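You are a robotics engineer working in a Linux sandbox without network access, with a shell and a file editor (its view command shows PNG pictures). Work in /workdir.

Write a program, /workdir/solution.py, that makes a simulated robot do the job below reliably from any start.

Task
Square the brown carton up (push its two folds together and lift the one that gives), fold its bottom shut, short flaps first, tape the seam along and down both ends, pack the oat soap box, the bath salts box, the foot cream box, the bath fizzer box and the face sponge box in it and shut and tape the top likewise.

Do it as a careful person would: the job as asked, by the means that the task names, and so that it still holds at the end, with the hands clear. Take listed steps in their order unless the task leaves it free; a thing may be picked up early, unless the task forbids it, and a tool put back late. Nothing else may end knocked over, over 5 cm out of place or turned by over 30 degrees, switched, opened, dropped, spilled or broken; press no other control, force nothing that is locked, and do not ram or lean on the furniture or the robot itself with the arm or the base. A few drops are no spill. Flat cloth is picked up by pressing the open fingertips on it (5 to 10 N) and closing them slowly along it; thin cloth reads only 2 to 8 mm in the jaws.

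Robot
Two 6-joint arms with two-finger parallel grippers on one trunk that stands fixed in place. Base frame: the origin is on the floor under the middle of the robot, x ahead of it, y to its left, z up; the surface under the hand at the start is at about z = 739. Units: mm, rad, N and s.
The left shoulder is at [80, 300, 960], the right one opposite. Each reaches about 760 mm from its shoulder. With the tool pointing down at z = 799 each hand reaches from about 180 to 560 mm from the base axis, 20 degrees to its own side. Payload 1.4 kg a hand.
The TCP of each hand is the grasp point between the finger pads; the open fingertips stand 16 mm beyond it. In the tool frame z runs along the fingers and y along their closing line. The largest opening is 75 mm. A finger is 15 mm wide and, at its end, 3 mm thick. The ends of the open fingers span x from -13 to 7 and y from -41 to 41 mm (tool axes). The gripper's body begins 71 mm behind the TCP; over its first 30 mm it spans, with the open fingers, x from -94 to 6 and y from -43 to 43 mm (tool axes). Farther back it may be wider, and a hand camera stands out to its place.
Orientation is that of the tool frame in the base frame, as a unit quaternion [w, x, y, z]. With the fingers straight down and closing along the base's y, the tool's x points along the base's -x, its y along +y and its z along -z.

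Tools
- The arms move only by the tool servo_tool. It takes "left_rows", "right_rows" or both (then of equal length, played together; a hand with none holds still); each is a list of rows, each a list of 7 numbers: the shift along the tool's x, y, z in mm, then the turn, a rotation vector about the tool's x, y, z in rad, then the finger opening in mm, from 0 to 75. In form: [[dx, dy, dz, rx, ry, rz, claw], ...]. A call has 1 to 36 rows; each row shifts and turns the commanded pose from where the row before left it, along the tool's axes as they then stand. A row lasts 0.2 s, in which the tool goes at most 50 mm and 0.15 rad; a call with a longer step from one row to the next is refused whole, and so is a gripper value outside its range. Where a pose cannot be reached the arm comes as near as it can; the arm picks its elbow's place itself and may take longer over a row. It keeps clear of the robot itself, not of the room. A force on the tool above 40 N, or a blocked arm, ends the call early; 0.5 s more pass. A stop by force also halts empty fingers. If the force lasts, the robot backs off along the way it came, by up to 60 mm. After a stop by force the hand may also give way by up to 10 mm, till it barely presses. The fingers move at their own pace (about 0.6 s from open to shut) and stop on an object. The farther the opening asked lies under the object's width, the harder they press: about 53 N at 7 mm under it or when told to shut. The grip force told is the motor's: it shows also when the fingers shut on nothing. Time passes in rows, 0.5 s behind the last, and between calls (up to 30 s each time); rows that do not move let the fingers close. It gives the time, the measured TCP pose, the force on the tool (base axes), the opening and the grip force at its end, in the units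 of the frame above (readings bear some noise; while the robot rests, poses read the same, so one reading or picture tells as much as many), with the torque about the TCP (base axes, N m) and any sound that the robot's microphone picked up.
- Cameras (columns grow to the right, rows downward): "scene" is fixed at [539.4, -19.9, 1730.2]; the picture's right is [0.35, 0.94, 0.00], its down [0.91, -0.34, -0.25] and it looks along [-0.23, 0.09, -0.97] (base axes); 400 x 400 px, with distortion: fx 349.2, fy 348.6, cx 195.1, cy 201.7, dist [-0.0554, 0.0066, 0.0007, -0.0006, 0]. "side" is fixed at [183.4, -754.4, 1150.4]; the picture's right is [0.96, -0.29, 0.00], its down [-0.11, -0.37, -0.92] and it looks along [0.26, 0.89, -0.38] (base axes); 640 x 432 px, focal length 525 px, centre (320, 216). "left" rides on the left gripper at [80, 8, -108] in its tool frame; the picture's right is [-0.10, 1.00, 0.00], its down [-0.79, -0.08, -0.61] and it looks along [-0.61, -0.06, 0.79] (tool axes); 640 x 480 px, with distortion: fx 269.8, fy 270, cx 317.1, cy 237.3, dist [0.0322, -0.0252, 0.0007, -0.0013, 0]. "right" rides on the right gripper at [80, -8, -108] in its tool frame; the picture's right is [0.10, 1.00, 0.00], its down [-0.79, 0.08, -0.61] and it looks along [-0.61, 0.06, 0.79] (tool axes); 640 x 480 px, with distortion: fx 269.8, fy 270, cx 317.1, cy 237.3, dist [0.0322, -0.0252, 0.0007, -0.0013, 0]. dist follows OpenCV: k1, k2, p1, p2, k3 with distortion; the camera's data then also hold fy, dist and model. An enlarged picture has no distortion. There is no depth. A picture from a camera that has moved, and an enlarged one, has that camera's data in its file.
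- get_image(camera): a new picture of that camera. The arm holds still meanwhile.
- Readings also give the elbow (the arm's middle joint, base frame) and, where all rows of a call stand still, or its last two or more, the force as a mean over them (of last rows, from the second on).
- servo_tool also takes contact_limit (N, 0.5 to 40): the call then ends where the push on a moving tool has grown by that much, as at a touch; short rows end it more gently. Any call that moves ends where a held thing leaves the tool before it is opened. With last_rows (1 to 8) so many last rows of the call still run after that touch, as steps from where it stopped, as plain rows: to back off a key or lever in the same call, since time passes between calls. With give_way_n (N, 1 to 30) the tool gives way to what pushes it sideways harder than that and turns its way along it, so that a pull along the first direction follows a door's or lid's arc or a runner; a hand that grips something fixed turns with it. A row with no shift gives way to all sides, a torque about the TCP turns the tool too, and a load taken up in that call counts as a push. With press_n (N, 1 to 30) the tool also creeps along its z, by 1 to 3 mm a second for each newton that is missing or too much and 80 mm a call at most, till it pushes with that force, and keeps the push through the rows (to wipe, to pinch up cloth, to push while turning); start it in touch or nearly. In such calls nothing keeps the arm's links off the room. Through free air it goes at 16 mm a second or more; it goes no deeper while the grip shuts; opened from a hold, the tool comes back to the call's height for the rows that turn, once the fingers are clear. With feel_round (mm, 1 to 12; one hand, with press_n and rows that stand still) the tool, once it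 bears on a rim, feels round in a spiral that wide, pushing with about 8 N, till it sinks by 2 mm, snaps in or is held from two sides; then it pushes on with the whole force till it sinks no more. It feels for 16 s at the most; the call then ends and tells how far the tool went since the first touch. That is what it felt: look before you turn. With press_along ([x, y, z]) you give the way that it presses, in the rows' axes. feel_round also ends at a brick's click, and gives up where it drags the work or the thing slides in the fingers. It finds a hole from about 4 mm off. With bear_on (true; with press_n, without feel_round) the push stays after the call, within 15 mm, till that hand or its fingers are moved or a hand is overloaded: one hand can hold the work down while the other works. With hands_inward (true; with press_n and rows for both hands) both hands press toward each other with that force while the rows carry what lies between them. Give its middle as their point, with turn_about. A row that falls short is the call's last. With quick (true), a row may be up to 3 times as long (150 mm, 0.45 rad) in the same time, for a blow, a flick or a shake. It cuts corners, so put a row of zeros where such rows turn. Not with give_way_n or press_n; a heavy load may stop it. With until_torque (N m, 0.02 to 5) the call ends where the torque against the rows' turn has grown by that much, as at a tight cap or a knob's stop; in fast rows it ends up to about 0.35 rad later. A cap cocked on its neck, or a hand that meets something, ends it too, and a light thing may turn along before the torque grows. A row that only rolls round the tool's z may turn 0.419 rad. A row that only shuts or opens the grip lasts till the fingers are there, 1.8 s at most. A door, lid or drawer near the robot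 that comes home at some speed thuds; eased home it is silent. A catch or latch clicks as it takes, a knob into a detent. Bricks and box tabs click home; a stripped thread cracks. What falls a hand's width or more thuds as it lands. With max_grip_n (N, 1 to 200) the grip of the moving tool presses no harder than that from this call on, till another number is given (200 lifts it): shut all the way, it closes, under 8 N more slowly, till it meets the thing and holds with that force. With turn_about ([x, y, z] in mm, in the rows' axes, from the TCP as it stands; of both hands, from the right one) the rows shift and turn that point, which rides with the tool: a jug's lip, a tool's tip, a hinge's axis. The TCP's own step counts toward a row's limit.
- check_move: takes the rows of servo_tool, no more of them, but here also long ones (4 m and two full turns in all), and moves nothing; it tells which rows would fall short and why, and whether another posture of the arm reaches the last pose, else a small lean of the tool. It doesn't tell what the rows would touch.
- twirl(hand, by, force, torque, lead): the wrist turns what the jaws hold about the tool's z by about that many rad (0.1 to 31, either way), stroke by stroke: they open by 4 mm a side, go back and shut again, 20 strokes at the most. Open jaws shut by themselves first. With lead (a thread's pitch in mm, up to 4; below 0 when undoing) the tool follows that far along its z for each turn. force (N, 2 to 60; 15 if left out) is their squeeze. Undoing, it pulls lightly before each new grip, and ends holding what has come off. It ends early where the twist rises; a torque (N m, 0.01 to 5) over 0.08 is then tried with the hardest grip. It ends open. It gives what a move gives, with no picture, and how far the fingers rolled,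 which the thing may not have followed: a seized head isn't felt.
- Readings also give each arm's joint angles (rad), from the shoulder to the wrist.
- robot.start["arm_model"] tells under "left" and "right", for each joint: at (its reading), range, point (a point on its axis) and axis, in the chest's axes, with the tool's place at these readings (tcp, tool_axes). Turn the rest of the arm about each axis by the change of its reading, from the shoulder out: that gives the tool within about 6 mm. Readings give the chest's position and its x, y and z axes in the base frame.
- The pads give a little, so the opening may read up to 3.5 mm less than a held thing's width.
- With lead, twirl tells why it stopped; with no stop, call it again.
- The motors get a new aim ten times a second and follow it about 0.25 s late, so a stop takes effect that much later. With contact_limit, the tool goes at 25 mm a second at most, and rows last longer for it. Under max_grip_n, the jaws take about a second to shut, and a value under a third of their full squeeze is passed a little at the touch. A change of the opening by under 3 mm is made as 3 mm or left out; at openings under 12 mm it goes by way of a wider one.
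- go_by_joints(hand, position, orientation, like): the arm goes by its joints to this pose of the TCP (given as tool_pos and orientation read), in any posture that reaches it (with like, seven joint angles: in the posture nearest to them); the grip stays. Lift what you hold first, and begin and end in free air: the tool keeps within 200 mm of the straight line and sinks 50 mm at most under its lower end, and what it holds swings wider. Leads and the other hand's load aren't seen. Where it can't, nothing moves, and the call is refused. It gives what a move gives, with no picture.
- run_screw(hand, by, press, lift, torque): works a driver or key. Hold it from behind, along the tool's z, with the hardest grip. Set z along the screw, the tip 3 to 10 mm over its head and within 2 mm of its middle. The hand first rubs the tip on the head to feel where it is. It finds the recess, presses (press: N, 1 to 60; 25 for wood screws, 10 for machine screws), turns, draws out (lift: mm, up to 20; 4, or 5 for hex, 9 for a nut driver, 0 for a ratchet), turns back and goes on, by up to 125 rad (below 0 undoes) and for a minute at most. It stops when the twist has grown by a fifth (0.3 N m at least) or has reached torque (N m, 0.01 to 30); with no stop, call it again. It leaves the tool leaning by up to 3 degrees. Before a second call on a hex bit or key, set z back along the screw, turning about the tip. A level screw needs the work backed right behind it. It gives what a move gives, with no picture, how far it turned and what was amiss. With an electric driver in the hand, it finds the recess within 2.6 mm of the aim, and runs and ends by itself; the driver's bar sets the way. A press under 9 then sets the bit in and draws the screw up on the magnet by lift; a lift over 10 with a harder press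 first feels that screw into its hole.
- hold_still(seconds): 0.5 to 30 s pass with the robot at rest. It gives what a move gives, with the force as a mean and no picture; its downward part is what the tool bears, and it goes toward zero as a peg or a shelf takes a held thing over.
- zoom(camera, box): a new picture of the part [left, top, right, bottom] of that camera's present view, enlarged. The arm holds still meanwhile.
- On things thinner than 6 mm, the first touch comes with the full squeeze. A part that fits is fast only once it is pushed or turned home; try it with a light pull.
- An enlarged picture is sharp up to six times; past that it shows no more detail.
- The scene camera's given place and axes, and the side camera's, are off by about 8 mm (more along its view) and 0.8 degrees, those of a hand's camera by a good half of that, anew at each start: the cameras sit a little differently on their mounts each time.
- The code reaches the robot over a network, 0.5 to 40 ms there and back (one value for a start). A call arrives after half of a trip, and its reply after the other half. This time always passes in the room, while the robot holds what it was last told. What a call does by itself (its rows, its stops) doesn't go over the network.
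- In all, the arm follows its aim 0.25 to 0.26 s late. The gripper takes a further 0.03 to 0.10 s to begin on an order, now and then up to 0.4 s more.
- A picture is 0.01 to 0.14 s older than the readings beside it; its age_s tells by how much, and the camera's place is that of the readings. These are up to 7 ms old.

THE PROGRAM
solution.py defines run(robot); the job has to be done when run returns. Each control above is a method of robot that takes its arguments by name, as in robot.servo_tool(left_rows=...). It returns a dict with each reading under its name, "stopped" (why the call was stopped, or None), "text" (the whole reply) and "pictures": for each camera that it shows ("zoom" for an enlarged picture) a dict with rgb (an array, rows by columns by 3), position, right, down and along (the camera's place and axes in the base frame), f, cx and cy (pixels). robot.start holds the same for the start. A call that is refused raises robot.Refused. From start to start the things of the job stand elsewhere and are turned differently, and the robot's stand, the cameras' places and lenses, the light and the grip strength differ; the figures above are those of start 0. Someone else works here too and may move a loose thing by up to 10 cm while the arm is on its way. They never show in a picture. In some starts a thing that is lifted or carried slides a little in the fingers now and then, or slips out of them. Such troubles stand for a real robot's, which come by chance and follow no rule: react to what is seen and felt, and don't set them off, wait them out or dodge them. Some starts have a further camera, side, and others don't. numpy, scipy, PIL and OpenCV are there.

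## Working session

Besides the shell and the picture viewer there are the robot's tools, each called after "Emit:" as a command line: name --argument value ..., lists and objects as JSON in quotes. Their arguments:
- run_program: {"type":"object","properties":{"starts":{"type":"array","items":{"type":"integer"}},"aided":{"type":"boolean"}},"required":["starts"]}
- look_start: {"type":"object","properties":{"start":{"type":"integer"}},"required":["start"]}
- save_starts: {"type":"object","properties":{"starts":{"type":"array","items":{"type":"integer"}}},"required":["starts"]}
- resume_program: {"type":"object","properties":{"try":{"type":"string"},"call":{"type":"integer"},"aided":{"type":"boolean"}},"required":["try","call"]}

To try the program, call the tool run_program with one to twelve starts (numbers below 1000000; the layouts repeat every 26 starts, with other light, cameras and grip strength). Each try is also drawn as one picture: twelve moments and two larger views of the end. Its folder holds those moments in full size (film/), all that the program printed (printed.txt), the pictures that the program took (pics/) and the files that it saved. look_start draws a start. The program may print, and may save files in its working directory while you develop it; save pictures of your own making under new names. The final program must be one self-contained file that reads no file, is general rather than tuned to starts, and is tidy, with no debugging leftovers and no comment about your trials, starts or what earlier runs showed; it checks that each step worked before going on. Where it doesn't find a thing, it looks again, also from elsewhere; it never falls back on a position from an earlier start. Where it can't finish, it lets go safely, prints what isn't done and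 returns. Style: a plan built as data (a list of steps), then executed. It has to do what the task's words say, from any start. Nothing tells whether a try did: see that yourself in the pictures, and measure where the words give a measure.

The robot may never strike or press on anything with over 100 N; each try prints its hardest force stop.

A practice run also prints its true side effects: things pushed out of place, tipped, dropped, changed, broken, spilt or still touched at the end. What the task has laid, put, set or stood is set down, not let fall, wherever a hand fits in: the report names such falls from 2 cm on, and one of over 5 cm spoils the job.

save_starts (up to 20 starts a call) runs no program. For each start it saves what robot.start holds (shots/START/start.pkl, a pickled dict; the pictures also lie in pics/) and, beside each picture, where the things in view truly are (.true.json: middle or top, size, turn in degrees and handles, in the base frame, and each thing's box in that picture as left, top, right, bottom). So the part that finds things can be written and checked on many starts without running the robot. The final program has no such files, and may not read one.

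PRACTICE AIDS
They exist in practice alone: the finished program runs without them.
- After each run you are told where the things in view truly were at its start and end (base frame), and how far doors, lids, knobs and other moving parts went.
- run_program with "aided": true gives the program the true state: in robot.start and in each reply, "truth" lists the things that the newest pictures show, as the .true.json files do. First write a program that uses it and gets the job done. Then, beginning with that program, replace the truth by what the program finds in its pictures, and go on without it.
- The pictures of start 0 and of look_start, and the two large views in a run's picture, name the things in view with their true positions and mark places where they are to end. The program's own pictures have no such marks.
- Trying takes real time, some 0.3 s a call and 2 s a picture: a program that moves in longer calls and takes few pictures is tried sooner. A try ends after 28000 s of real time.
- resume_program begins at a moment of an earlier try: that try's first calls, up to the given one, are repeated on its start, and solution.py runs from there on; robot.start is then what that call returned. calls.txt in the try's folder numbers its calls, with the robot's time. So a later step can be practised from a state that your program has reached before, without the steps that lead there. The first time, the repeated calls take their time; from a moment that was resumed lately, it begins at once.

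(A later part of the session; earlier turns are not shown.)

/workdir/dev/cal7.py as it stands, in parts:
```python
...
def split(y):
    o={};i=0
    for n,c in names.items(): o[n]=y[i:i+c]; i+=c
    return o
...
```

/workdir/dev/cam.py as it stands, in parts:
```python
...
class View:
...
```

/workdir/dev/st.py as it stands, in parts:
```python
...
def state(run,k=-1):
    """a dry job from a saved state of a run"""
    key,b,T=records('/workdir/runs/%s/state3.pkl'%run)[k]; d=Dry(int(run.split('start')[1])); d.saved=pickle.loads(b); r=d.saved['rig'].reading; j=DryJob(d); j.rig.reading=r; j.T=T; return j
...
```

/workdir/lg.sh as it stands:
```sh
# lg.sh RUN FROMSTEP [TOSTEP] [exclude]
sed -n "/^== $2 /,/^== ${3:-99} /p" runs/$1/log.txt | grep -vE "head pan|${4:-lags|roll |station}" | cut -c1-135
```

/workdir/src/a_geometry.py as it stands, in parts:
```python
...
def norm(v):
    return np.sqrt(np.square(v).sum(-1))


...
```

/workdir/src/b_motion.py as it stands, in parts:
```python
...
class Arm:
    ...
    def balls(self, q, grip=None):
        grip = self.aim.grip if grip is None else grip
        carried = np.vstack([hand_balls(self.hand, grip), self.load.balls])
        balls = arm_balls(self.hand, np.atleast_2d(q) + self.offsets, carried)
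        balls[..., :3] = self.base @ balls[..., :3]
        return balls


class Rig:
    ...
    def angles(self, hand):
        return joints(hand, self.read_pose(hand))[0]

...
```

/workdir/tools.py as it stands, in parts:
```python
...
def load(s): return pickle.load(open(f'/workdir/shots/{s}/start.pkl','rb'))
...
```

```bash
cd /workdir && sed -n 60,100p dev/dbg.py; cat dev/st.py; ls runs/108_start80/pics/*.png | tr '\n' ' ' | sed 's#runs/108_start80/pics/##g; s/.png//g' | tail -c 900; cat tools.py | head -30
```

```text
    T=rig.robot.T; o=[n]
    for h in hands: o.append('%s e%s F%s w%.0f'%(h[0].upper(),np.round(rig.pose(h)@rig.arms[h].load.contact-rig.arms[h].aim.pose@rig.arms[h].load.contact).astype(int),np.round(rig.force(h)).astype(int),rig.width(h)))
    try:
        c,R,th,_=_carton(T); o.append('c%s az%d w%d th%.1f'%(np.round(c).astype(int),heading(-R[:,0]),np.degrees(np.arcsin(np.clip(R[2,1],-1,1))),th))
    except Exception: pass
    o.append(' '.join('%s%d'%(''.join(x[0] for x in k.replace('back','kack').split()[:2]),round(T[k]['now'])) for k in sorted(T,key=lambda k:k.split()[::-1]) if 'flap' in k and abs(T[k]['now'])>1))
    print(*o,flush=True)
def snap(rig,n,hands=SIDE,at=None,span=450):
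    T={}
    if at is not None and 'side' in rig.cams:
        v=View('side',rig.cams['side'],None); h=min(215,span/2*v.focal[0]/norm(at-v.pose.p)); u,w=np.clip(v.pixels(at),h,v.size-h)
        rig.robot.zoom(camera='side',box=[int(u-h),int(w-h),int(u+h),int(w+h)]); T=rig.robot.T
    rig.robot.get_image(camera='scene'); st(rig,n,hands)
import sys,os; os.environ['DRY']='1'; sys.path.insert(0,'/workdir/dev')
from dry3 import *
def state(run,k=-1):
    """a dry job from a saved state of a run"""
    key,b,T=records('/workdir/runs/%s/state3.pkl'%run)[k]; d=Dry(int(run.split('start')[1])); d.saved=pickle.loads(b); r=d.saved['rig'].reading; j=DryJob(d); j.rig.reading=r; j.T=T; return j
import json
from f3 import draw,crop
def view(j,run,name):
    """a calibrated view of a run's picture (only its own hand is masked)"""
    f='/workdir/runs/%s/pics/%s'%(run,name); d=json.load(open(f+'.json')); d=d.get('camera',d); d['rgb']=tools.rd(f+'.png'); c=name.split('_')[1].replace('zoom','scene'); e=j.eyes
    v=View(c,d,np.array([[0,0,-5000,1.]]))
    if c in SIDE: q=e.angles(v); v.pose=j.rig.arms[c].pose_at(q)@e.mounts[c]; v.balls=j.rig.arms[c].balls(q,70)[0]
    v.pose=v.pose@e.slips[c]; return v.masked()
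oom 158_left 159_right 164_scene 171_zoom 172_left 173_right 193_zoom 194_left 195_right 200_scene 206_zoom 207_left 208_right 213_scene 219_zoom 220_left 221_right 227_scene 233_zoom 234_left 235_right 240_scene 248_zoom 249_left 250_right 257_right 261_right 265_right 273_right 278_right 280_right 284_right 288_scene 291_right 301_right 311_zoom 312_scene 313_zoom 314_left 315_right 320_right 328_right 334_zoom 335_left 336_right 340_zoom 341_left 342_right 345_right 347_right 349_zoom 350_scene 351_zoom 352_left 353_right 359_zoom 360_left 361_right 365_zoom 366_left 367_right 370_right 372_right 374_zoom 375_scene 376_zoom 377_left 378_right 384_zoom 385_left 386_right 390_zoom 391_left 392_right 395_right 397_right 399_zoom 400_scene 401_zoom 402_left 403_right 409_zoom 410_left 411_right 415_zoom 416_left 417_right 420_right 422_right 424_zoom 425_scene 426_zoom 427_left 428_right import json,pickle,cv2,numpy as np
def load(s): return pickle.load(open(f'/workdir/shots/{s}/start.pkl','rb'))
def truth(s):
    T={}
    for c in ['side','left','right','scene']:
        try: d=json.load(open(f'/workdir/shots/{s}/pics/000_{c}.true.json'))
        except Exception: continue
        for t in d['things']: T[t['name']]=t
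    return T
def grid(ims,n,out):
    h=max(i.shape[0] for i in ims); w=max(i.shape[1] for i in ims)
    r=(len(ims)+n-1)//n
    G=np.zeros((r*h,n*w,3),np.uint8)
    for k,i in enumerate(ims): G[k//n*h:k//n*h+i.shape[0],k%n*w:k%n*w+i.shape[1]]=i
    cv2.imwrite(out,G[:,:,::-1])
def rd(p): return cv2.imread(p)[:,:,::-1].copy()
if __name__=='__main__':
    import sys
    n=int(sys.argv[1]); sc=float(sys.argv[2])
    ims=[]
    for p in sys.argv[3:]:
        i=rd(p); i=cv2.resize(i,None,fx=sc,fy=sc,interpolation=cv2.INTER_AREA if sc<1 else cv2.INTER_CUBIC)
        cv2.putText(i,p.split('/')[-1][:-4],(3,14),0,0.5,(255,255,0),1); ims.append(i)
    grid(ims,n,'/workdir/v/a.png')
```

```bash
cd /workdir && P=runs/108_start80/pics; python3 tools.py 3 0.7 $P/311_zoom.png $P/313_zoom.png $P/314_left.png $P/315_right.png $P/351_zoom.png $P/353_right.png; grep ">>" runs/108_start80/log.txt
```

```text
  >> stopped in row 5 (right hand): the held thing left the tool; the commanded pose is now the measured one
  >> stopped in row 3 (left hand): the force on the tool passed its limit at 40 N (the readings are from after the stop); the commanded pose is now the measured one
```

View /workdir/v/a.png

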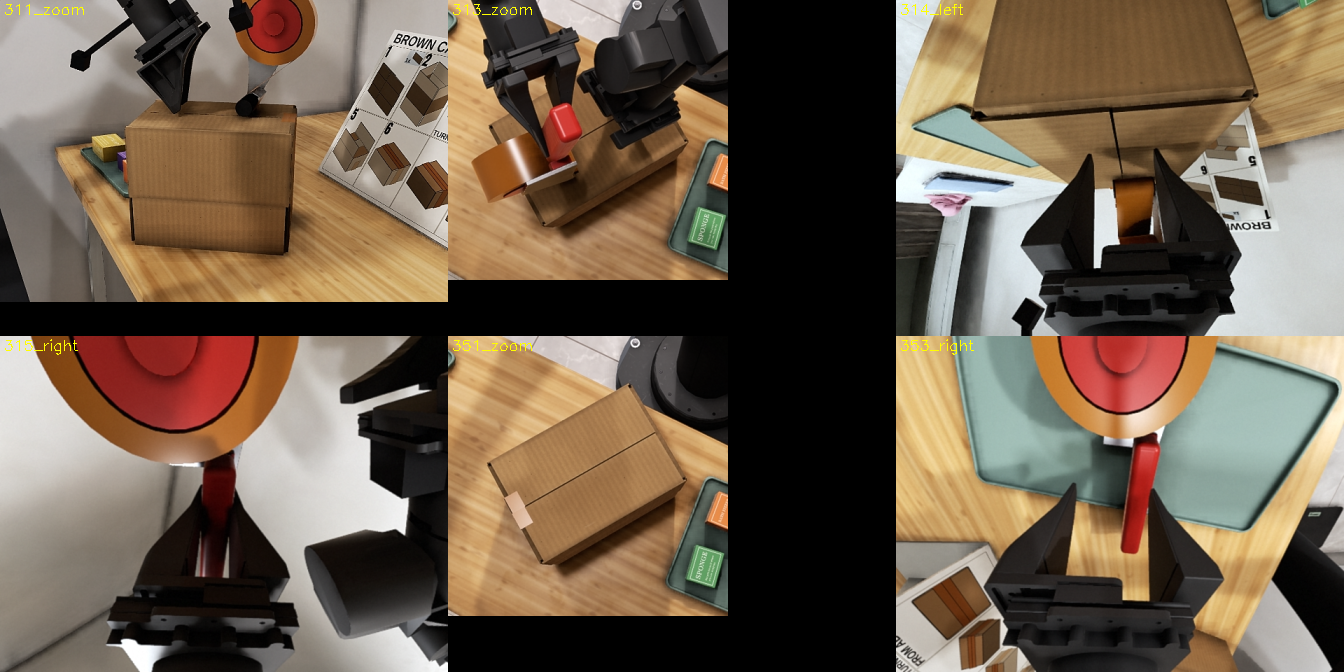

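```bash
cd /workdir && cat > /tmp/a.py <<'E'
import sys; sys.path.insert(0,'/workdir/dev')
from st import *
j=state('108_start80',6); rig=j.rig
Q={}
for n in ('314_left','315_right'):
    f='/workdir/runs/108_start80/pics/'+n; d=json.load(open(f+'.json')); d=d.get('camera',d); d['rgb']=tools.rd(f+'.png'); c=n.split('_')[1]
    v=View(c,d,np.array([[0,0,-5000,1.]])); Q[c]=j.eyes.angles(v); print(c,Q[c].round(2).tolist())
rig.arms['right'].load=GUN
bl=rig.arms['left'].balls(Q['left'],50)[0]; br=rig.arms['right'].balls(Q['right'],22)[0]
D=norm(bl[:,None,:3]-br[None,:,:3])-bl[:,None,3]-br[None,:,3]
for k in np.argsort(D,axis=None)[:4]:
    a,b=np.unravel_index(k,D.shape); print(D[a,b].round(1),a,len(bl),bl[a],b,len(br),br[b])
E
python3 /tmp/a.py; sed -n '/^def hand_balls/,/^def block_gap/p' src/a_geometry.py; grep -h "held L" runs/10[48]*/log.txt | cut -c1-60
```

```text
left [0.81, 0.45, 1.5, 0.49, 1.69, 0.2]
right [0.29, 0.1, 1.81, -0.13, 1.04, -0.3]
34.9 67 69 [ 411.9  -50.1 1130.    31. ] 43 88 [ 437.5 -120.  1158.9   14. ]
35.7 67 69 [ 411.9  -50.1 1130.    31. ] 46 88 [ 438.9 -126.1 1133.7   14. ]
37.6 67 69 [ 411.9  -50.1 1130.    31. ] 25 88 [ 458.3 -109.6 1155.5   11. ]
38.8 67 69 [ 411.9  -50.1 1130.    31. ] 23 88 [ 459.6 -115.4 1131.3   11. ]
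def hand_balls(hand, grip):
    """Balls (x, y, z, radius) that fill the gripper, from its tips on, and its camera."""
    finger = [(0, 14, 2), (0, 6, 3), (-3, -4, 4), (-2, -15, 5), (-14, -15, 5), (-2, -30, 7),
              (-18, -30, 7), (-30, -32, 6), (-3, -46, 9), (-25, -46, 9), (-48, -48, 8),
              (-5, -62, 11), (-30, -62, 11), (-55, -62, 10), (-80, -63, 9)]
    balls = [(x, s * (grip / 2 + r), z, r) for x, z, r in finger for s in (-1, 1)]
    balls += [(-44, 0, z, 31) for z in (-100, -125, -150, -175)] + [(-85, 0, -105, 14)]
    balls += [(x, y, -84, 14) for x in (-82, -57, -32, -6) for y in (-30, 0, 30)]
    balls += [(x, SIDE[hand] * x / 10, 0.12 * x - 122, 7) for x in (0, 15, 30, 45, 60)]
    return np.array(balls + [(86, 8 * SIDE[hand], -116, 16)], float)


def arm_balls(hand, q, carried):
    """Balls of the whole arm at joint angles (n, 6), with those that the tool carries."""
    p, R, (shoulder, elbow, pitch, wrist, over, out) = forward(hand, q)
    links = [(shoulder + (elbow - shoulder) * t, 40) for t in np.linspace(0.3, 1, 5)]
    links += [(elbow + (pitch - elbow) * t + 55 * (1 - t) * over, 36) for t in np.linspace(0, 1, 8)]
    links += [(wrist + 45 * out, 30), (wrist + 68 * out, 31),
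              (pitch + (wrist - pitch) / 3 + 25 * out, 28)]
    centres = np.concatenate([p[:, None] + carried[:, :3] @ np.swapaxes(R, 1, 2),
                              np.stack([c for c, _ in links], 1)], 1)
    radii = np.concatenate([carried[:, 3], [r for _, r in links]])
    return np.dstack([centres, np.broadcast_to(radii, centres.shape[:2])])
#265 held L e[-10   6  -6] F[-1  2 18] w49 R e[-6 -3 13] F[ 
#391 held L e[-11  15  -6] F[-2  2 19] w50 R e[-3 -1  1] F[ 
#282 held L e[-9  9 -5] F[-2  1 20] w49 R e[-3 -2  0] F[ 0  
#962 held L e[-11  10  -6] F[-4  3 22] w49 R e[1 1 0] F[ 0  
#273 held L e[-6  6 -4] F[-1  1 19] w50 R e[-8 -8 18] F[ 1  
#741 held L e[-10   4  -5] F[-1  0 18] w50 R e[-8 -9 22] F[ 
#282 held L e[-10   6  -5] F[-1  1 17] w49 R e[-8 -7  7] F[ 
#725 held L e[-12   7  -7] F[ 0  1 17] w49 R e[-9 -8  8] F[ 
#286 held L e[-10   7  -5] F[-1  1 17] w49 R e[-7 -4 -4] F[ 
#772 held L e[-11   6  -5] F[-1  2 20] w49 R e[-9 -6 -2] F[ 
#283 held L e[-9  6 -5] F[-1  1 17] w49 R e[-10   0  -3] F[ 
#719 held L e[-12  11  -6] F[-2  1 18] w49 R e[-8 -2 -4] F[ 
#321 held L e[-11   3  -5] F[-1  0 19] w50 R e[0 2 1] F[ 0  
#756 held L e[-15   4  -6] F[-2  0 19] w49 R e[0 2 1] F[ 0  
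#272 held L e[-9  7 -4] F[-1  1 18] w49 R e[2 2 2] F[ 0  0 -
#724 held L e[-9  6 -5] F[-1  0 18] w49 R e[ 1  3 -2] F[ 1  
#296 held L e[-11   4  -5] F[-1  1 17] w50 R e[-4 -4 -4] F[ 
#382 held L e[-23   9  -9] F[-5  3 22] w50 R e[0 1 6] F[-1  
#870 held L e[-11   7  -6] F[-1  1 19] w49 R e[ 0 -1 -2] F[ 
#267 held L e[-9  7 -3] F[-1  0 18] w50 R e[-6 -6  9] F[ 0  
#833 held L e[-8  8 -4] F[-1  1 19] w49 R e[-2 -2  0] F[ 0  
#325 held L e[-8  8 -5] F[-1  1 20] w49 R e[-7 -4  9] F[ 0  
#757 held L e[-7  6 -5] F[-1  1 20] w50 R e[-6 -1  8] F[ 0  
#300 held L e[-9  4 -5] F[-1  0 17] w49 R e[-12  -2  11] F[ 
#859 held L e[-11   7  -6] F[-1  0 18] w50 R e[-12  -1  10] 
#971 held L e[-19  17  -7] F[-4  4 22] w50 R e[-10  -2   9] 
#253 held L e[-7  5 -5] F[ 0  1 18] w49 R e[-8 -3  5] F[ 0  
#293 held L e[-11   7  -7] F[-1  2 19] w49 R e[-8 -3  8] F[ 
#862 held L e[-9  6 -7] F[ 0  1 18] w49 R e[-5 -4  8] F[ 0  
#339 held L e[-7  9 -6] F[ 0  0 18] w49 R e[ -8 -12   8] F[ 
#296 held L e[-7 10 -4] F[-2  2 19] w50 R e[-8  1 10] F[ 0  
#310 held L e[-8  8 -4] F[-2  2 19] w49 R e[-12  -3   6] F[ 
#320 held L e[-8  6 -4] F[-1  2 18] w50 R e[-10  -8  -6] F[ 
#807 held L e[-13   6  -5] F[ 0  1 17] w49 R e[-9 -4 -2] F[ 
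#384 held L e[-5  5 -7] F[-2  3 22] w49 R e[ 0 -1  2] F[ 0  
#362 held L e[-9 10 -4] F[-1  1 18] w50 R e[-6 -5 -9] F[ 0  
```

```bash
cd /workdir && echo "--95"; sh lg.sh 108_start95 6 99 "lags|station|tips" | head -22; echo "--97"; sh lg.sh 108_start97 12 99 "lags|station|tips" | head -24; echo "--101"; sh lg.sh 108_start101 0 99 "tips|saw [obf]|NOTHING" | head -24
```

```text
--95
== 6 tape the bottom seam (788 s, #311)
  steadying the carton 0.30 ([-0.5  0.5 -0.7] 98) 
  relay -0.19 (0.0918 786,-83/55 [ 0.8  0.  -0.6]) 
   saw tape gun 938,-81 az26 | err 8,6,1 a0.6
   saw tape gun 937,-81 az26 | err 7,6,1 a0.7
  grip  ([-1.  0. -2.] 21.7 56.8) 
  load  (0 0 0 0) 
  load  (0 0 0 0) 
   saw tape gun 806,-53 az56 | err 23,34,-6 a1.1
tape the bottom seam along and down both ends: the tape gun has been moved out of the hand's reach
#332 L e[1 0 0] F[ 1  0 -1] w75 R e[-2  0 -4] F[1 0 0] w60 c[543  55 872] az154 w-89 th89.6 fb46 lb87 rb87 ft1
   saw carton 541,56 az155 sk1.4 f85,45,87,48 q68 | err -1,1,2 a0.9 sk0.4 f87,46,87,47
   saw tape gun 790,-87 az55
  steadying the carton 0.29 ([-0.5  0.5 -0.7] 98) 
  relay -0.19 (0.1 786,-83/55 [ 0.7  0.  -0.7]) 
   saw tape gun 798,-74 az54 | err 9,19,-6 a-0.8
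   saw tape gun 796,-75 az54 | err 8,17,-6 a-0.6
  grip  ([-0.  1. -1.] 21.7 57.6) 
  load  (0 0 0 0) 
  load  (0 0 0 0) 
   saw tape gun 788,-85 az54 | err 10,18,-6 a-0.7
tape the bottom seam along and down both ends: the tape gun has been moved out of the hand's reach
--97
== 12 pack the foot cream (1184 s, #615)
  relay 0.25 (0.1 236,444/-21 [-0.3  0.  -1. ]) 
   saw foot cream box 258,416 az40 | err -2,-1,1 a-0.3
   saw foot cream box 191,458 az40 | err -3,-2,1 a0.1
pack the foot cream box: the foot cream box has been moved out of the hand's reach
#622 L e[2 2 3] F[0 0 1] w56 R e[-4  3  7] F[0 0 0] w75 c[479 148 786] az111 w89 th89.8 kb90 fb90 lb90
   saw carton 471,146 az101 sk-1.1 f1,2,-1,-1 q59 | err -2,-1,2 a-0.1 sk-0.2 f0,0,0,-99
   saw foot cream box NOTHING 
   saw foot cream box 182,429 az80 | err -12,-31,43 a40.3
  relay 0.25 (0.1 409,299/75 [-0.2  0.1 -1. ]) 
   saw foot cream box 195,458 az130 | err 1,-2,43 a1.0
pack the foot cream box: the foot cream box has been moved out of the hand's reach
#650 L e[2 2 2] F[1 0 0] w64 R e[-5  3  7] F[0 0 0] w75 c[473 147 786] az101 w89 th89.8 kb90 lb90
   saw carton 471,145 az101 sk-1.1 f1,1,-1,-1 q58 | err -2,-1,2 a-0.2 sk-0.2 f0,0,0,-99
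   saw foot cream box NOTHING 
   saw foot cream box 185,427 az169 | err -9,-33,43 a39.9
  relay 0.25 (0.1 409,299/166 [ 0.1  0.2 -1. ]) 
   saw foot cream box 194,454 az40 | err 0,-6,43 a0.4
pack the foot cream box: the foot cream box has been moved out of the hand's reach
#679 L e[1 2 2] F[0 0 0] w66 R e[-4  3  7] F[0 0 0] w75 c[473 147 786] az101 w89 th89.8 kb90 lb90
   saw carton 471,146 az101 sk-1.2 f1,2,-1,-1 q58 | err -2,0,2 a-0.1 sk-0.2 f0,0,0,-99
   saw foot cream box NOTHING 
   saw foot cream box 184,429 az169 | err -10,-31,43 a39.9
  relay 0.25 (0.1 409,299/166 [ 0.1  0.3 -1. ]) 
--101
== 0 find the things on (1 s, #1)
   saw tape gun 863,-69 az30
   saw carton 512,174 az133 sk90.0 f0,0,0,0 q68 | err 108,-88,2 a162.6 sk88.0 f0,0,-99,0
== 1 push the carton's folds (105 s, #47)
  station 0.16 (512 174 113 40) 
  slide 0.25 (512,174/113 [140.  -3.  35.] ((10 0 0) (40 0 75))) 
  lags  (0,0/-2,0 0,0/-1,1 1,0/0,2 2,0/1,2 4,4/-9,1 5,2/-8,3 2,0/-4,3) 
   saw carton 515,173 az110 sk90.0 f0,0,0,0 q64 | err -3,-2,2 a-1.1 sk88.0 f0,0,0,0
  station 0.25 (515 173 110 0) 
  squaring 0.28 (-20 30 0.2) 
  squaring 0.37 (-20 30 0.6) 
  landed  ([ 6. -1.  3.] [ 8. 11. -1.]) 
#65 landed L e[-6  1 -3] F[-1  0  3] w0 R e[ -8 -11   1] F[-2 -4  9] w14 c[518 175 749] az111 w0 th2.0 
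  shut  ([ 6. -1.  3.] [ 8. 11. -1.] 359 13.3) 
#69 shut L e[  3 -12   1] F[-8 16  2] w0 R e[-5  9  3] F[  5 -16   4] w13 c[534 161 749] az112 w0 th2.0 
push the carton's folds together and lift the one that gives: the carton is not to be seen
#106 L e[2 0 3] F[ 1 -1  0] w75 R e[ 1  0 -3] F[ 1  0 -1] w75 c[408  -5 872] az125 w-2 th50.7 kb-3 fb-2 lb1 rb-4 ft1
  >> heard: thud, thud
push the carton's folds together and lift the one that gives: the carton is not to be seen
#144 L e[2 0 1] F[0 0 1] w75 R e[ 1  0 -1] F[1 0 0] w75 
push the carton's folds together and lift the one that gives: the carton is not to be seen
#182 L e[2 0 2] F[ 0 -1  1] w75 R e[0 0 0] F[1 0 0] w75 
push the carton's folds together and lift the one that gives: the carton is not to be seen
#220 L e[3 1 2] F[0 1 1] w75 R e[1 0 0] F[0 1 0] w75 
```

```bash
cd /workdir && sed -n 64,108p runs/108_start101/calls.txt | awk '{printf "%s:%s:%s ", $1,$2,substr($4,1,5)}'; echo; ls runs/108_start101/pics/*.png | tr '\n' ' ' | sed 's#runs/108_start101/pics/##g; s/.png//g' | cut -c250-900; ls runs/108_start101/film
```

```text
64:136.6:servo 65:139.1:servo 66:139.1:zoom 67:139.1:get_i 68:140.7:servo 69:142.4:servo 70:142.4:get_i 71:146.0:servo 72:150.5:servo 73:154.1:servo 74:155.8:servo 75:159.0:servo 76:163.2:servo 77:166.3:servo 78:166.4:zoom 79:166.4:get_i 80:166.4:get_i 81:204.1:servo 82:205.3:servo 83:205.3:get_i 84:209.9:servo 85:209.9:get_i 86:209.9:zoom 87:243.7:servo 88:247.8:servo 89:247.8:zoom 90:247.8:get_i 91:247.8:get_i 92:279.8:servo 93:279.8:get_i 94:283.4:servo 95:283.4:get_i 96:283.4:zoom 97:315.7:servo 98:318.4:servo 99:318.4:zoom 100:318.4:get_i 101:318.4:get_i 102:351.6:servo 103:351.6:get_i 104:356.0:servo 105:356.0:get_i 106:356.0:zoom 107:386.1:zoom 108:386.1:get_i 
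eft 077_right 082_zoom 083_scene 086_scene 096_zoom 097_left 098_right 102_left 104_left 105_zoom 109_zoom 110_left 111_right 114_left 116_left 117_zoom 121_zoom 122_left 123_right 126_left 128_left 129_zoom 130_zoom 132_scene 133_zoom 134_left 135_right 140_zoom 141_left 142_right 146_left 148_left 149_zoom 153_zoom 154_left 155_right 158_left 160_left 161_zoom 165_zoom 166_left 167_right 170_left 172_left 173_zoom 174_zoom 176_scene 177_zoom 178_left 179_right 184_zoom 185_left 186_right 190_left 192_left 193_zoom 197_zoom 198_left 199_right 201_left 204_left 205_zoom 208_zoom 209_left 210_right 213_left 215_left 216_zoom 217_zoom 218_scene 
00_0s.png
01_27s.png
02_55s.png
03_118s.png
04_142s.png
05_244s.png
06_386s.png
07_511s.png
08_617s.png
09_897s.png
10_1167s.png
11_1309s.png
```

```bash
cd /workdir && P=runs/108_start101/pics; python3 tools.py 3 0.7 $P/082_zoom.png $P/096_zoom.png $P/097_left.png $P/098_right.png $P/105_zoom.png $P/130_zoom.png; sed -n '/    def peer/,/    def calibrate/p' src/c_vision.py
```

```text
    def peer(self, hand, target, distance, slants=(0, 35), near=()):
        """Point a hand's camera at a target, at a slant from the vertical within a range."""
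        mount = self.mounts[hand]

        def over(R):
            sight = R @ mount.R @ unit((0, -0.35, 1))
            place = target - sight * distance - R @ mount.p
            if cos(slants[1]) <= -sight[2] <= cos(slants[0]) and place[0] > 190:
                return {hand: [Aim(Pose(place, R), 75, ZERO, near)]}

        paths = self.rig.best(over, zip(TURNS), least=0.05)[2]
        if paths:
            self.rig.travel(hand, paths[hand][0])
        else:
            self.rig.park(hand)

    def watch(self, target, span=460, hands=SIDE):
        """Views of a place from the scene camera and, from beside its sight, the empty hands."""
        way = self.scene.pose.p - target
        sight = Block(Pose(target + way / 2, axes(way, EX)), vec(span / 3, span / 3, norm(way) / 2))
        hands = [h for h in hands if not self.rig.arms[h].load.weight]
        for h in sorted(hands, key=lambda h: norm(self.rig.pose(h).p - target)):
            self.peer(h, target, span, (30, 65), [sight])
        return [self.look("scene", target, span), *map(self.look, hands)]

    def overlook(self, target):
        """Views of a place from straight over it, and from the nearer hand's resting place."""
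        hand = "left" if target[1] > 0 else "right"
        self.peer(hand, target, 330, (0, 25))
        views = [self.look(hand)]
        self.rig.park(hand)
        return [*views, self.look(hand), self.look("scene", target)]

    def calibrate(self, views, height):
```

View /workdir/v/a.png

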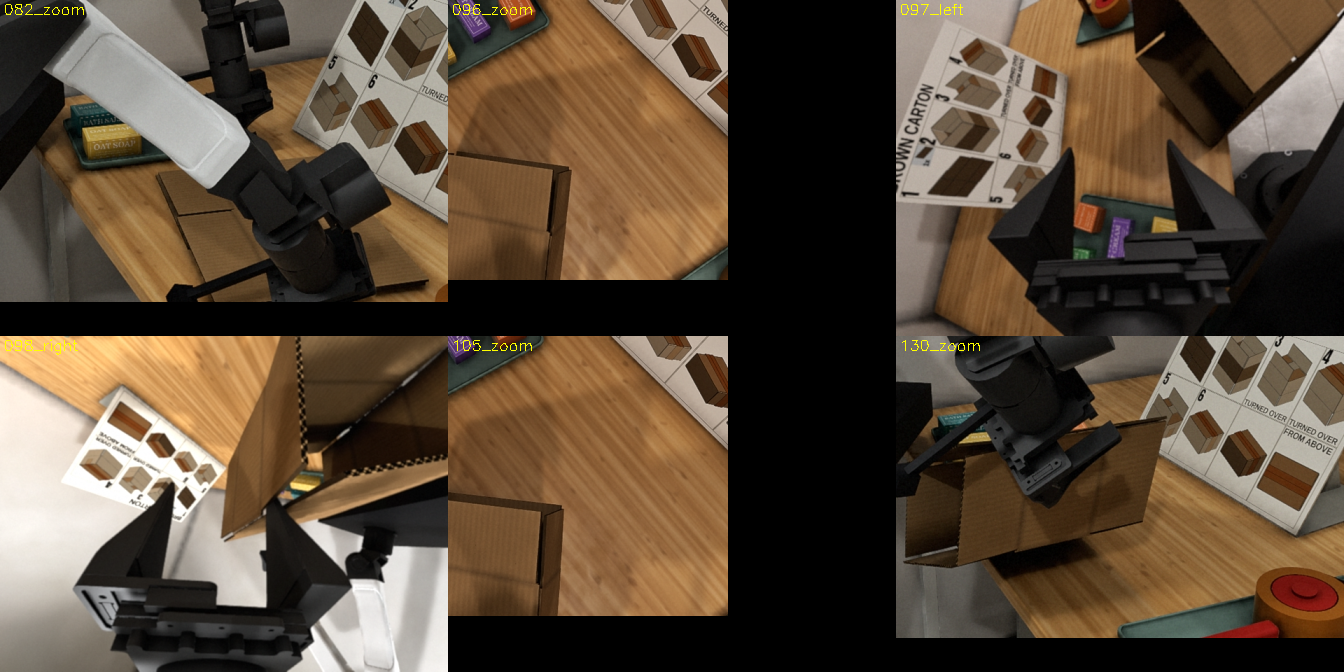

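```bash
cd /workdir && for d in runs/108_*; do echo "${d#runs/108_start}: $(sed -n '/^== 1 /,/^== 2 /p' $d/log.txt | grep -E '^  squaring|^  landed|^#.* (landed|shut)|^push|saw carton' | tail -n 7 | sed -E 's/.*(c\[[^]]*\] az-?[0-9]*).*/\1/; s/ +/ /g; s/saw carton//; s/f0,0.*//; s/squaring//; s/push the.*gives//' | tr '\n' ' ' | cut -c1-260)"; done; sed -n '/^== 1 /,/^== 2 /p' runs/108_start92/log.txt | grep -vE "lags|station" | cut -c1-150 | head -20
```

```text
101:   NOTHING 43,9,46,39,36,27   NOTHING 39,8,43,35,38,31   NOTHING 47,8,46,41,38,29   NOTHING 42,8,45,36,38,27   NOTHING 36,11,44,35,26,23   NOTHING 38,9,34,34,29,26 : the carton is not to be seen 
78:   465,-71 az108 sk90.0    0.31 (20 30 0)    -0.06 (0 30 0.2)   landed ([ 1. -3. 3.] [ 0. 6. -5.])  c[463 -73 749] az108 c[468 -85 749] az107   460,-66 az107 sk52.9 f-1,-2,-1,1 q63,30,33,36,31,26 | err 1,2,-1 a-0.1 sk53.8  
79:   0.42 (0 36 0.6)    0.27 (0 30 0.6)   landed ([ 9. -7. 0.] [15. 1. -1.])  c[ 466 -135 741] az65 c[ 459 -150 741] az66   479,-123 az68 sk51.1 f-1,0,-1,-1 q60,27,32,37,36,28 | err 2,2,-1 a0.3 sk52.1  
80:   0.23 (-20 30 0.6)    0.17 (-20 30 0.6)   landed ([ 9. -8. 1.] [ 8. 5. -3.])  c[ 480 -160 739] az94 c[ 482 -176 739] az94   479,-150 az95 sk53.1 f2,1,-1,0 q65,36,35,39,33,32 | err 0,1,1 a-1.2 sk54.6 f1,0,0,0 
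82:   431,-181 az74 sk90.0    0.40 (0 36 0.6)    0.24 (20 30 0.6)   landed ([ 10. -10. 2.] [ 9. 2. -2.])  c[ 431 -183 743] az73 c[ 429 -194 743] az74   435,-165 az73 sk54.5 f1,1,0,-1 q65,32,30,32,27,26 | err -2,2,1 a0.1 sk54.8  
83:   0.36 (0 36 0.2)    0.13 (-20 36 0.6)   landed ([ 5. -3. 3.] [13. 7. 0.])  c[467 -6 742] az82 c[465 -25 742] az83 c[454 -17 745] az71   468,-2 az82 sk56.1 f1,-2,-1,3 q62,21,36,36,36,28 | err 2,1,6 a-0.2 sk56.7 f-1,1,1,-1 
84:   438,-249 az74 sk90.0    0.25 (-20 30 0.6)    0.37 (0 30 0)   landed ([ 8. -9. -1.] [-2. 8. -1.])  c[ 438 -251 746] az74 c[ 437 -268 746] az74   443,-247 az73 sk53.7 f-2,1,1,-1 q65,26,35,46,28,33 | err 0,1,2 a0.1 sk54.4 f2,0,0,0 
87:   431,-238 az64 sk90.0    0.10 (20 30 0.6)    0.00 (-20 36 0)   landed ([ 8. -9. -2.] [-1. 4. -2.])  c[ 433 -237 751] az62 c[ 427 -252 751] az61   433,-237 az59 sk55.0 f2,-1,1,2 q62,27,33,36,33,26 | err 1,3,2 a-0.4 sk56.0 f0,1,0,0 
88:   484,116 az97 sk90.0    0.43 (0 42 0.2)    0.22 (-20 30 0.6)   landed ([ 6. -1. 1.] [12. 10. -0.])  c[487 118 752] az97 c[489 99 752] az99   483,125 az98 sk51.8 f-1,-2,-1,-1 q62,33,29,38,29,26 | err -1,1,-3 a-0.2 sk52.0  
92:   449,-140 az69 sk90.0    0.11 (-20 42 0.2)    0.14 (0 30 0.4)   landed ([10. 7. 1.] [10. 3. -1.])  c[ 449 -142 747] az69 c[ 445 -158 747] az70   452,-135 az70 sk53.8 f-2,0,-1,0 q61,25,30,37,30,26 | err 0,2,1 a0.6 sk54.7  
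95:   517,94 az113 sk90.0    0.32 (20 30 0)    0.32 (-20 30 0.6)   landed ([ 3. -3. 3.] [ 8. 9. -2.])  c[516 98 752] az114 c[521 78 752] az112   504,107 az113 sk53.9 f-1,1,-1,0 q62,32,37,39,33,31 | err -2,3,1 a-0.1 sk53.9  
97:   481,69 az104 sk90.0    0.36 (0 42 0)    0.30 (-20 36 0.6)   landed ([ 1. -3. 4.] [ 8. 9. -0.])  c[480 71 740] az105 c[484 54 740] az104   475,74 az104 sk53.3 f-1,-1,0,1 q64,27,30,37,31,27 | err 1,0,1 a-0.4 sk54.0  
== 1 push the carton's folds (108 s, #48)
  slide 0.13 (472,-143/92 [140.  -3.   0.] ((25 0 0) (10 0 0))) 
   saw carton 473,-152 az91 sk90.0 f0,0,0,0 q66 | err 0,0,2 a0.4 sk88.0 f0,0,0,0
  slide 0.21 (457,-141/75 [140.  -3.   0.] ((25 0 75) (10 0 0))) 
   saw carton 469,-149 az79 sk90.0 f0,0,0,0 q70 | err 0,-1,2 a0.9 sk88.0 f0,0,0,0
  slide 0.13 (454,-149/71 [140.  -3.   0.] ((25 0 75) (10 0 0))) 
   saw carton 464,-150 az72 sk90.0 f0,0,0,0 q67 | err 2,1,2 a-0.9 sk88.0 f0,0,0,0
  squaring 0.10 (20 42 0.4) 
  squaring 0.13 (-20 30 0.6) 
  landed  ([ 8. -6. -1.] [11.  2. -1.]) 
#101 landed L e[-8  6  1] F[-2  1  5] w0 R e[-11  -2   1] F[-9 -4 19] w14 c[ 463 -151  746] az73 w0 th2.0 
  shut  ([ 8. -6. -1.] [11.  2. -1.] 367 12.7) 
#105 shut L e[ -8 -12   2] F[ 8 18  2] w0 R e[-3  4  1] F[ -7 -18   6] w13 c[ 459 -165  747] az72 w0 th2.0 
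  >> stopped in row 13 (right hand): the force on the tool passed its limit at 42 N (the readings are from after the stop); the commanded pose is now 
push the carton's folds together and lift the one that gives: stopped in row 13 (right hand): the force on the tool passed its limit at 42 N (the read
  tips [174.8 -11.3 -96.9] [-188.4    2.3   32.2] [651, 335, 328, 314]
#108 L e[0 0 0] F[0 0 1] w0 R e[0 0 0] F[-3 -6  6] w14 c[ 451 -154  753] az59 w0 th5.9 
  >> right hand out of reach, approached as far as the arm can: row 2 (row 2: the arm would meet the robot's body; short by 8.0 mm and 0.0 rad)
   saw carton NOTHING 32,39,37,25,21,23
   saw carton 448,-152 az60 sk90.0 f0,0,0,0 q34,54,37,28,26,24 | err -1,1,-2 a0.3 sk84.9 f0,0,0,0
```

```bash
cd /workdir && echo "--84"; sh lg.sh 108_start84 8 99 "lags|tips|grip|load|saw [obf].*err" | head -32; echo "--87"; sh lg.sh 108_start87 7 99 "tips" | head -32
```

```text
--84
== 8 bring it within reach (903 s, #448)
  station 0.05 (372 -115 62.8 0) 
== 9 pack the bath salts (933 s, #449)
  relay 0.10 (0.1 542,270/-106 [-0.3  0.  -1. ]) 
  packing the bath salts box 0.09 (12 -8 0 180 20) 
  low  [-1.  0. -3.] 
  bath salts box  0.696 
   in: salts [ -2 -36 -26] 1
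== 10 pack the oat soap (1001 s, #496)
  relay 0.25 (0.1 472,123/66 [-0.3  0.  -1. ]) 
  packing the oat soap box 0.08 (0 -8 0 180 20) 
  low  [ 0. -0. -5.] 
  oat soap box  0.76 
   in: soap [ -3  18 -30] 0 salts [ -2 -41 -26] 2
== 11 make room between them (1065 s, #544)
  the gap in the carton -0.02 (0 20) 
  bath salts box  0.735 
  oat soap box  0.678 
   in: soap [ -3  20 -30] 0 salts [ -2 -41 -27] 1
make room between them: the gap between the boxes is too narrow
#553 L e[-1  3 -4] F[-4  4 -2] w20 R e[ 1  4 -2] F[-1  0  2] w40 c[ 376 -113  792] az63 w89 th89.5 kb90 fb90 lt1
   saw carton 374,-115 az62 sk-0.5 f-1,0,2,-1 q54 | err -2,-2,3 a-0.5 sk-0.5 f1,-1,0,0
  the gap in the carton -0.10 (0 20) 
  bath salts box  0.705 
  oat soap box  0.697 
   in: soap [ -3  20 -30] 0 salts [ -1 -42 -27] 1
make room between them: the gap between the boxes is too narrow
#573 L e[ 0  1 -3] F[ 0 -1  0] w20 R e[ 1  4 -2] F[ 0 -1  2] w40 c[ 380 -115  792] az62 w89 th89.5 kb90 fb90 lt1
   saw carton 378,-115 az62 sk0.3 f1,1,0,-1 q53 | err -1,0,3 a-0.1 sk-0.5 f1,-1,0,0
  the gap in the carton -0.15 None 
make room between them: the arms have no room for the gap in the carton
#584 L e[1 6 0] F[ 1 -1  1] w75 R e[ 1  4 -2] F[ 0 -1  0] w40 c[ 380 -115  792] az62 w89 th89.5 lb90 rb90 lt1
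--87
== 7 turn the carton over (827 s, #385)
  station 0.14 (430 -211 93.2 147) 
  slide 0.22 (430,-210/93 [117. -35.  10.] ((25 36 0) (65 25 -50))) 
  lags  (0,0/12,5 0,1/8,1 -1,2/2,2 -3,2/1,0 0,2/2,-3 0,2/2,-3 -1,2/2,-2 -1,1/3,-3 0,2/1,-4 -1,2/1,-4 -1,2/1,-4) 
   saw carton 433,-210 az92 sk-1.2 f0,0,0,-1 q59 | err 0,0,0 a0.6 sk-0.1 f-99,-99,0,1
  station 0.25 (433 -210 92.7 0) 
  turning the carton over 0.41 (65 36 0) 
  turning the carton over 0.34 (65 36 180) 
  lags  (0,0/13,3 0,-1/5,2 1,6/6,-2 2,7/3,-4 0,4/3,-7 0,6/0,-7 1,6/0,-7 0,7/0,-8 -3,8/-2,-7 0,8/7,-8) 
   saw carton NOTHING 46,38,46
   saw carton 620,-186 az86 sk-0.4 f-4,0,1,0 q48,38,44 | err -27,2,-47 a-1.0 sk-0.1 f0,-99,-99,1
  station -0.40 (620 -186 86.4 0) 
  turning the carton over -0.15 None 
turn the carton over: the arms have no room for turning the carton over
#435 L e[ 2 -2 -1] F[ 2 -1  0] w75 R e[-2  1  0] F[0 0 0] w75 c[ 646 -188  871] az87 w-89 th89.9 kb90 fb90 lb90 rb90
   saw carton NOTHING 34
   saw carton 627,-185 az85 sk-0.0 f-4,3,3,0 q51 | err -20,3,-47 a-1.9 sk-0.1 f0,-99,-99,1
  station -0.40 (627 -185 85.5 0) 
  turning the carton over -0.15 None 
turn the carton over: the arms have no room for turning the carton over
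#452 L e[1 0 3] F[0 0 1] w75 R e[-2  2  0] F[1 1 0] w75 c[ 646 -188  871] az87 w-89 th89.9 kb90 fb90 lb90 rb90
   saw carton NOTHING 33
   saw carton 624,-186 az84 sk0.5 f-5,2,4,0 q50 | err -22,2,-47 a-3.0 sk-0.1 f0,-99,-99,1
  station -0.40 (624 -186 84.5 0) 
  turning the carton over -0.15 None 
turn the carton over: the arms have no room for turning the carton over
#469 L e[1 1 1] F[0 0 1] w75 R e[-2  2  0] F[0 0 0] w75 c[ 646 -188  871] az87 w-89 th89.9 kb90 fb90 lb90 rb90
   saw carton NOTHING 36
   saw carton 621,-186 az84 sk0.1 f-7,2,5,0 q49 | err -25,2,-47 a-2.6 sk-0.1 f0,-99,-99,1
  station -0.40 (621 -186 84.9 0) 
  turning the carton over -0.15 None 
turn the carton over: the arms have no room for turning the carton over
```

```bash
cd /workdir && echo "--83"; sh lg.sh 108_start83 7 99 "tips|grip|load" | head -36; echo "--92"; sh lg.sh 108_start92 11 99 "tips|grip" | head -34
```

```text
--83
== 7 turn the carton over (838 s, #414)
  station 0.14 (448 -26.4 109 133) 
  slide 0.25 (470,-26/130 [ 0. 82. 10.] ((65 31 -33) (25 36 180))) 
  lags  (0,-1/9,10 -1,-4/7,9 3,2/0,0 5,4/0,-1 3,2/-7,0 3,1/-4,-1 3,1/-3,-2 3,1/-3,-2) 
   saw carton 470,-27 az131 sk0.1 f-1,1,-1,-1 q60 | err 2,2,3 a-0.5 sk-0.5 f0,-99,-99,1
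  station 0.15 (440 -27 111 70) 
  slide 0.28 (440,-26/111 [117.   0.  10.] ((25 36 0) (65 36 180))) 
  lags  (0,0/7,11 2,-1/3,5 -3,1/6,1 -5,2/6,-1 -2,5/1,-3 -1,2/5,-5 -1,3/4,-4 -1,3/4,-4) 
   saw carton 439,-27 az111 sk-0.3 f-2,1,-1,1 q60 | err 2,-1,3 a-0.7 sk-0.5 f0,-99,-99,1
  station 0.25 (439 -27.2 112 0) 
  turning the carton over 0.38 (25 36 0) 
  turning the carton over 0.29 (65 25 230) 
  lags  (-2,-1/9,12 2,-3/4,8 -2,1/6,1 -2,3/3,-1 0,1/5,-3 1,3/0,-5 -1,2/3,-5 0,3/0,-7 -4,5/4,-4 -1,5/3,-5) 
   saw carton NOTHING 45,31,45
   saw carton NOTHING 47,33,43
   saw carton NOTHING 47,34,45
   saw carton NOTHING 45,25,36
   saw carton NOTHING 46,36,48
   saw carton 647,57 az114 sk0.7 f1,9,2,26 q43,34,53 | err -7,-9,-70 a-0.5 sk-0.5 f0,-99,-99,0
== 8 bring it within reach (1171 s, #503)
  station -0.30 (542 67.4 78.2 177) 
  slide 0.26 (541,67/78 [117.  35.  10.] ((25 36 0) (65 25 230))) 
  lags  (0,0/10,14 0,-1/6,8 1,1/9,-2 0,3/9,-6 -3,7/0,-5 -2,7/3,-5 0,7/1,-6 0,6/1,-6 0,7/1,-5 1,6/1,-5 2,7/0,-4 0,6/-1,-5 0,6/-1,-5) 
   saw carton 552,63 az78 sk1.9 f1,3,0,35 q49 | err -3,0,-70 a-0.9 sk-0.5 f2,-99,-99,0
  station -0.26 (552 63 78.8 0) 
== 9 pack the bath salts (1267 s, #528)
  relay 0.25 (0.1 412,259/97 [-0.3  0.  -1. ]) 
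   saw bath salts box 552,282 az133 | err 2,0,3 a-0.5
   saw bath salts box 552,282 az133 | err 2,0,3 a-0.9
   saw bath salts box 410,262 az95 | err 1,0,3 a-1.3
  packing the bath salts box -0.15 None 
pack the bath salts box: the arms have no room for packing the bath salts box
#551 L e[-5  1 -3] F[ 0  0 -1] w70 R e[-1  0 15] F[-1  1  1] w75 c[555  63 862] az79 w-89 th89.5 kb90 fb90 lb90 rb90 lt2
   saw carton 552,64 az78 sk2.0 f1,3,-1,35 q48 | err -3,0,-70 a-0.9 sk-0.5 f2,-99,-99,0
   saw bath salts box NOTHING 
   saw bath salts box 410,263 az98 | err 1,1,3 a1.0
--92
== 11 make room between them (1257 s, #574)
  the gap in the carton 0.09 (0 20) 
  >> the left forearm leant on something, up to 7 N
  bath salts box  0.634 
   saw bath salts box 442,-108 az58 | err 3,0,3 a0.5
  oat soap box  0.75 
   saw oat soap box 358,-54 az57 | err 2,1,4 a-0.7
   in: soap [ -6  48 -31] 0 salts [ -7 -50 -26] 0
== 12 pack the foot cream (1272 s, #584)
  packing the foot cream box 0.14 (12 -8 0 180 20) 
   saw foot cream box 432,198 az108 | err 0,2,2 a0.9
   saw foot cream box 432,198 az108 | err 0,2,2 a0.7
  load  (2.2 0 -0 0.2) 
  load  (0.2 -0.1 -0.3 0.4) 
  low  [-0.  3. -2.] 
  foot cream box  0.752 
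   saw foot cream box 399,-80 az61 | err 2,-1,2 a0.2
   in: soap [ -8  50 -31] 2 salts [ -5 -48 -27] 2 cream [ -5   0 -29] 5
== 13 pack the face sponge (1310 s, #611)
  packing the face sponge box 0.15 (12 0 0 180 20) 
   saw face sponge box 495,261 az110 | err 1,1,2 a-0.3
   saw face sponge box 495,260 az111 | err 1,0,2 a0.1
pack the face sponge box: the left hand has met something on its way
#619 L e[ -3 -10 -29] F[-1  1  0] w66 R e[2 1 3] F[0 0 0] w75 c[399 -75 793] az57 w89 th89.6 lb90 ft1 lt1
   saw carton 397,-76 az58 sk0.3 f-3,2,3,-1 q57 | err -2,-2,2 a0.9 sk-0.4 f1,0,0,-99
   saw face sponge box NOTHING 
   saw face sponge box 492,261 az112 | err -1,1,2 a0.5
  packing the face sponge box 0.16 (12 0 90 180 20) 
   saw face sponge box 494,261 az111 | err 1,1,2 a-0.7
   saw face sponge box 494,260 az111 | err 1,0,2 a-0.9
pack the face sponge box: the left hand has met something on its way
#652 L e[ -2 -10 -28] F[-1  1 -1] w75 R e[4 1 3] F[0 1 1] w75 c[399 -75 793] az57 w89 th89.6 lb90 ft1 lt1
   saw carton 397,-77 az58 sk0.3 f-3,2,3,0 q57 | err -2,-2,2 a0.9 sk-0.4 f1,0,0,-99
   saw face sponge box NOTHING 
```

```bash
cd /workdir && for d in runs/104_* runs/108_*; do echo "${d#runs/}: $(sed -n '/^== 7 /,/^== 8 /p' $d/log.txt | grep -A4 -E '^  turning' | grep -E '^  turning|saw carton' | head -4 | sed -E 's/  turning the carton over [-0-9.]* //; s/.*saw carton.* (q[0-9,]*) . err ([-0-9,]*).*/\1 \2/; s/ +saw carton//' | tr '\n' ' ' | cut -c1-200)"; done | grep "(" ; grep -n ">>\|^==" runs/108_start92/log.txt | cut -c1-200 | grep -B1 ">>" | grep -v "^--"; grep -E "^#" runs/108_start92/log.txt | cut -c1-44 | tail -14
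```

```text
104_start56: (25 25 -50)  (5 31 147)  
104_start58: (65 36 0)  (25 25 230)  q61,22,19 -1,-1,2 
104_start59: (25 31 -33)  (25 25 230)  q62,29,25 -1,1,1 
104_start60: (25 31 -33)  (65 36 180)  q58,28,26 0,1,2 
104_start62: (25 36 0)  (65 25 230)  q62,27,25 -1,-1,2 
104_start68: (25 25 -50)  (25 31 213)  q60,31,30 17,0,-35 
104_start69: (45 36 0)  (65 25 230)  q60,30,22 0,0,2 
104_start71: (5 36 0)  (65 25 230)  q56,31,26 -1,1,1 
104_start75: (25 31 -33)  (65 25 230)  q53,34,33 -2,1,1 
104_start76: (25 31 -33)  (45 36 180)  q65,30,27 -3,1,1 
108_start78: (25 31 -33)  (25 25 230)  q60,30,26 -2,-1,0 
108_start79: (5 36 0)  (65 36 180)  q60,28,23 -1,2,2 
108_start82: (25 25 -50)  (25 31 213)  q64,28,26 -1,-1,1 
108_start83: (25 36 0)  (65 25 230)   NOTHING 45,31,45  NOTHING 47,33,43 
108_start84: (65 36 0)  (5 25 230)  q64,28,20 0,0,3 
108_start87: (65 36 0)  (65 36 180)   NOTHING 46,38,46 q48,38,44 -27,2,-47 
108_start88: (25 31 -33)  (65 25 230)  q63,28,27 -2,1,0 
108_start92: (5 36 0)  (25 25 230)  q63,28,22 -1,0,2 
108_start97: (25 31 -33)  (65 25 230)  q62,30,22 -1,-1,2 
9:== 1 push the carton's folds (108 s, #48)
29:  >> stopped in row 13 (right hand): the force on the tool passed its limit at 42 N (the readings are from after the stop); the commanded pose is now the measured one
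33:  >> right hand out of reach, approached as far as the arm can: row 2 (row 2: the arm would meet the robot's body; short by 8.0 mm and 0.0 rad)
95:== 6 tape the bottom seam (862 s, #333)
122:  >> heard: snap
167:== 11 make room between them (1257 s, #574)
169:  >> the left forearm leant on something, up to 7 N
#219 creased R e[1 3 3] F[0 1 1] w3 c[453 -6
#231 in L e[-4 -8 -8] F[-1 -3  6] w0 R e[  4
#281 creased L e[ 2 -3  1] F[0 0 2] w3 c[ 46
#293 long L e[ 0 -4 -6] F[ 0  1 16] w0 c[440
#308 creased L e[ 3 -1 -4] F[0 0 3] w3 c[435
#322 long L e[  1  -5 -12] F[-1  4 16] w0 c[
#384 held L e[-5  5 -7] F[-2  3 22] w49 R e[
#437 cut L e[ 2 -2 -5] F[-1  2 18] w0 R e[ 2
#505 hangs R e[6 3 7] F[-3 -1 -2] w2 c[406 -
#619 L e[ -3 -10 -29] F[-1  1  0] w66 R e[2 
#652 L e[ -2 -10 -28] F[-1  1 -1] w75 R e[4 
#685 L e[ -3 -10 -30] F[1 1 1] w65 R e[3 1 3
#718 L e[ -2 -11 -28] F[0 1 1] w65 R e[3 0 1
#751 L e[ -3 -10 -29] F[-2  0  0] w75 R e[ 3
```

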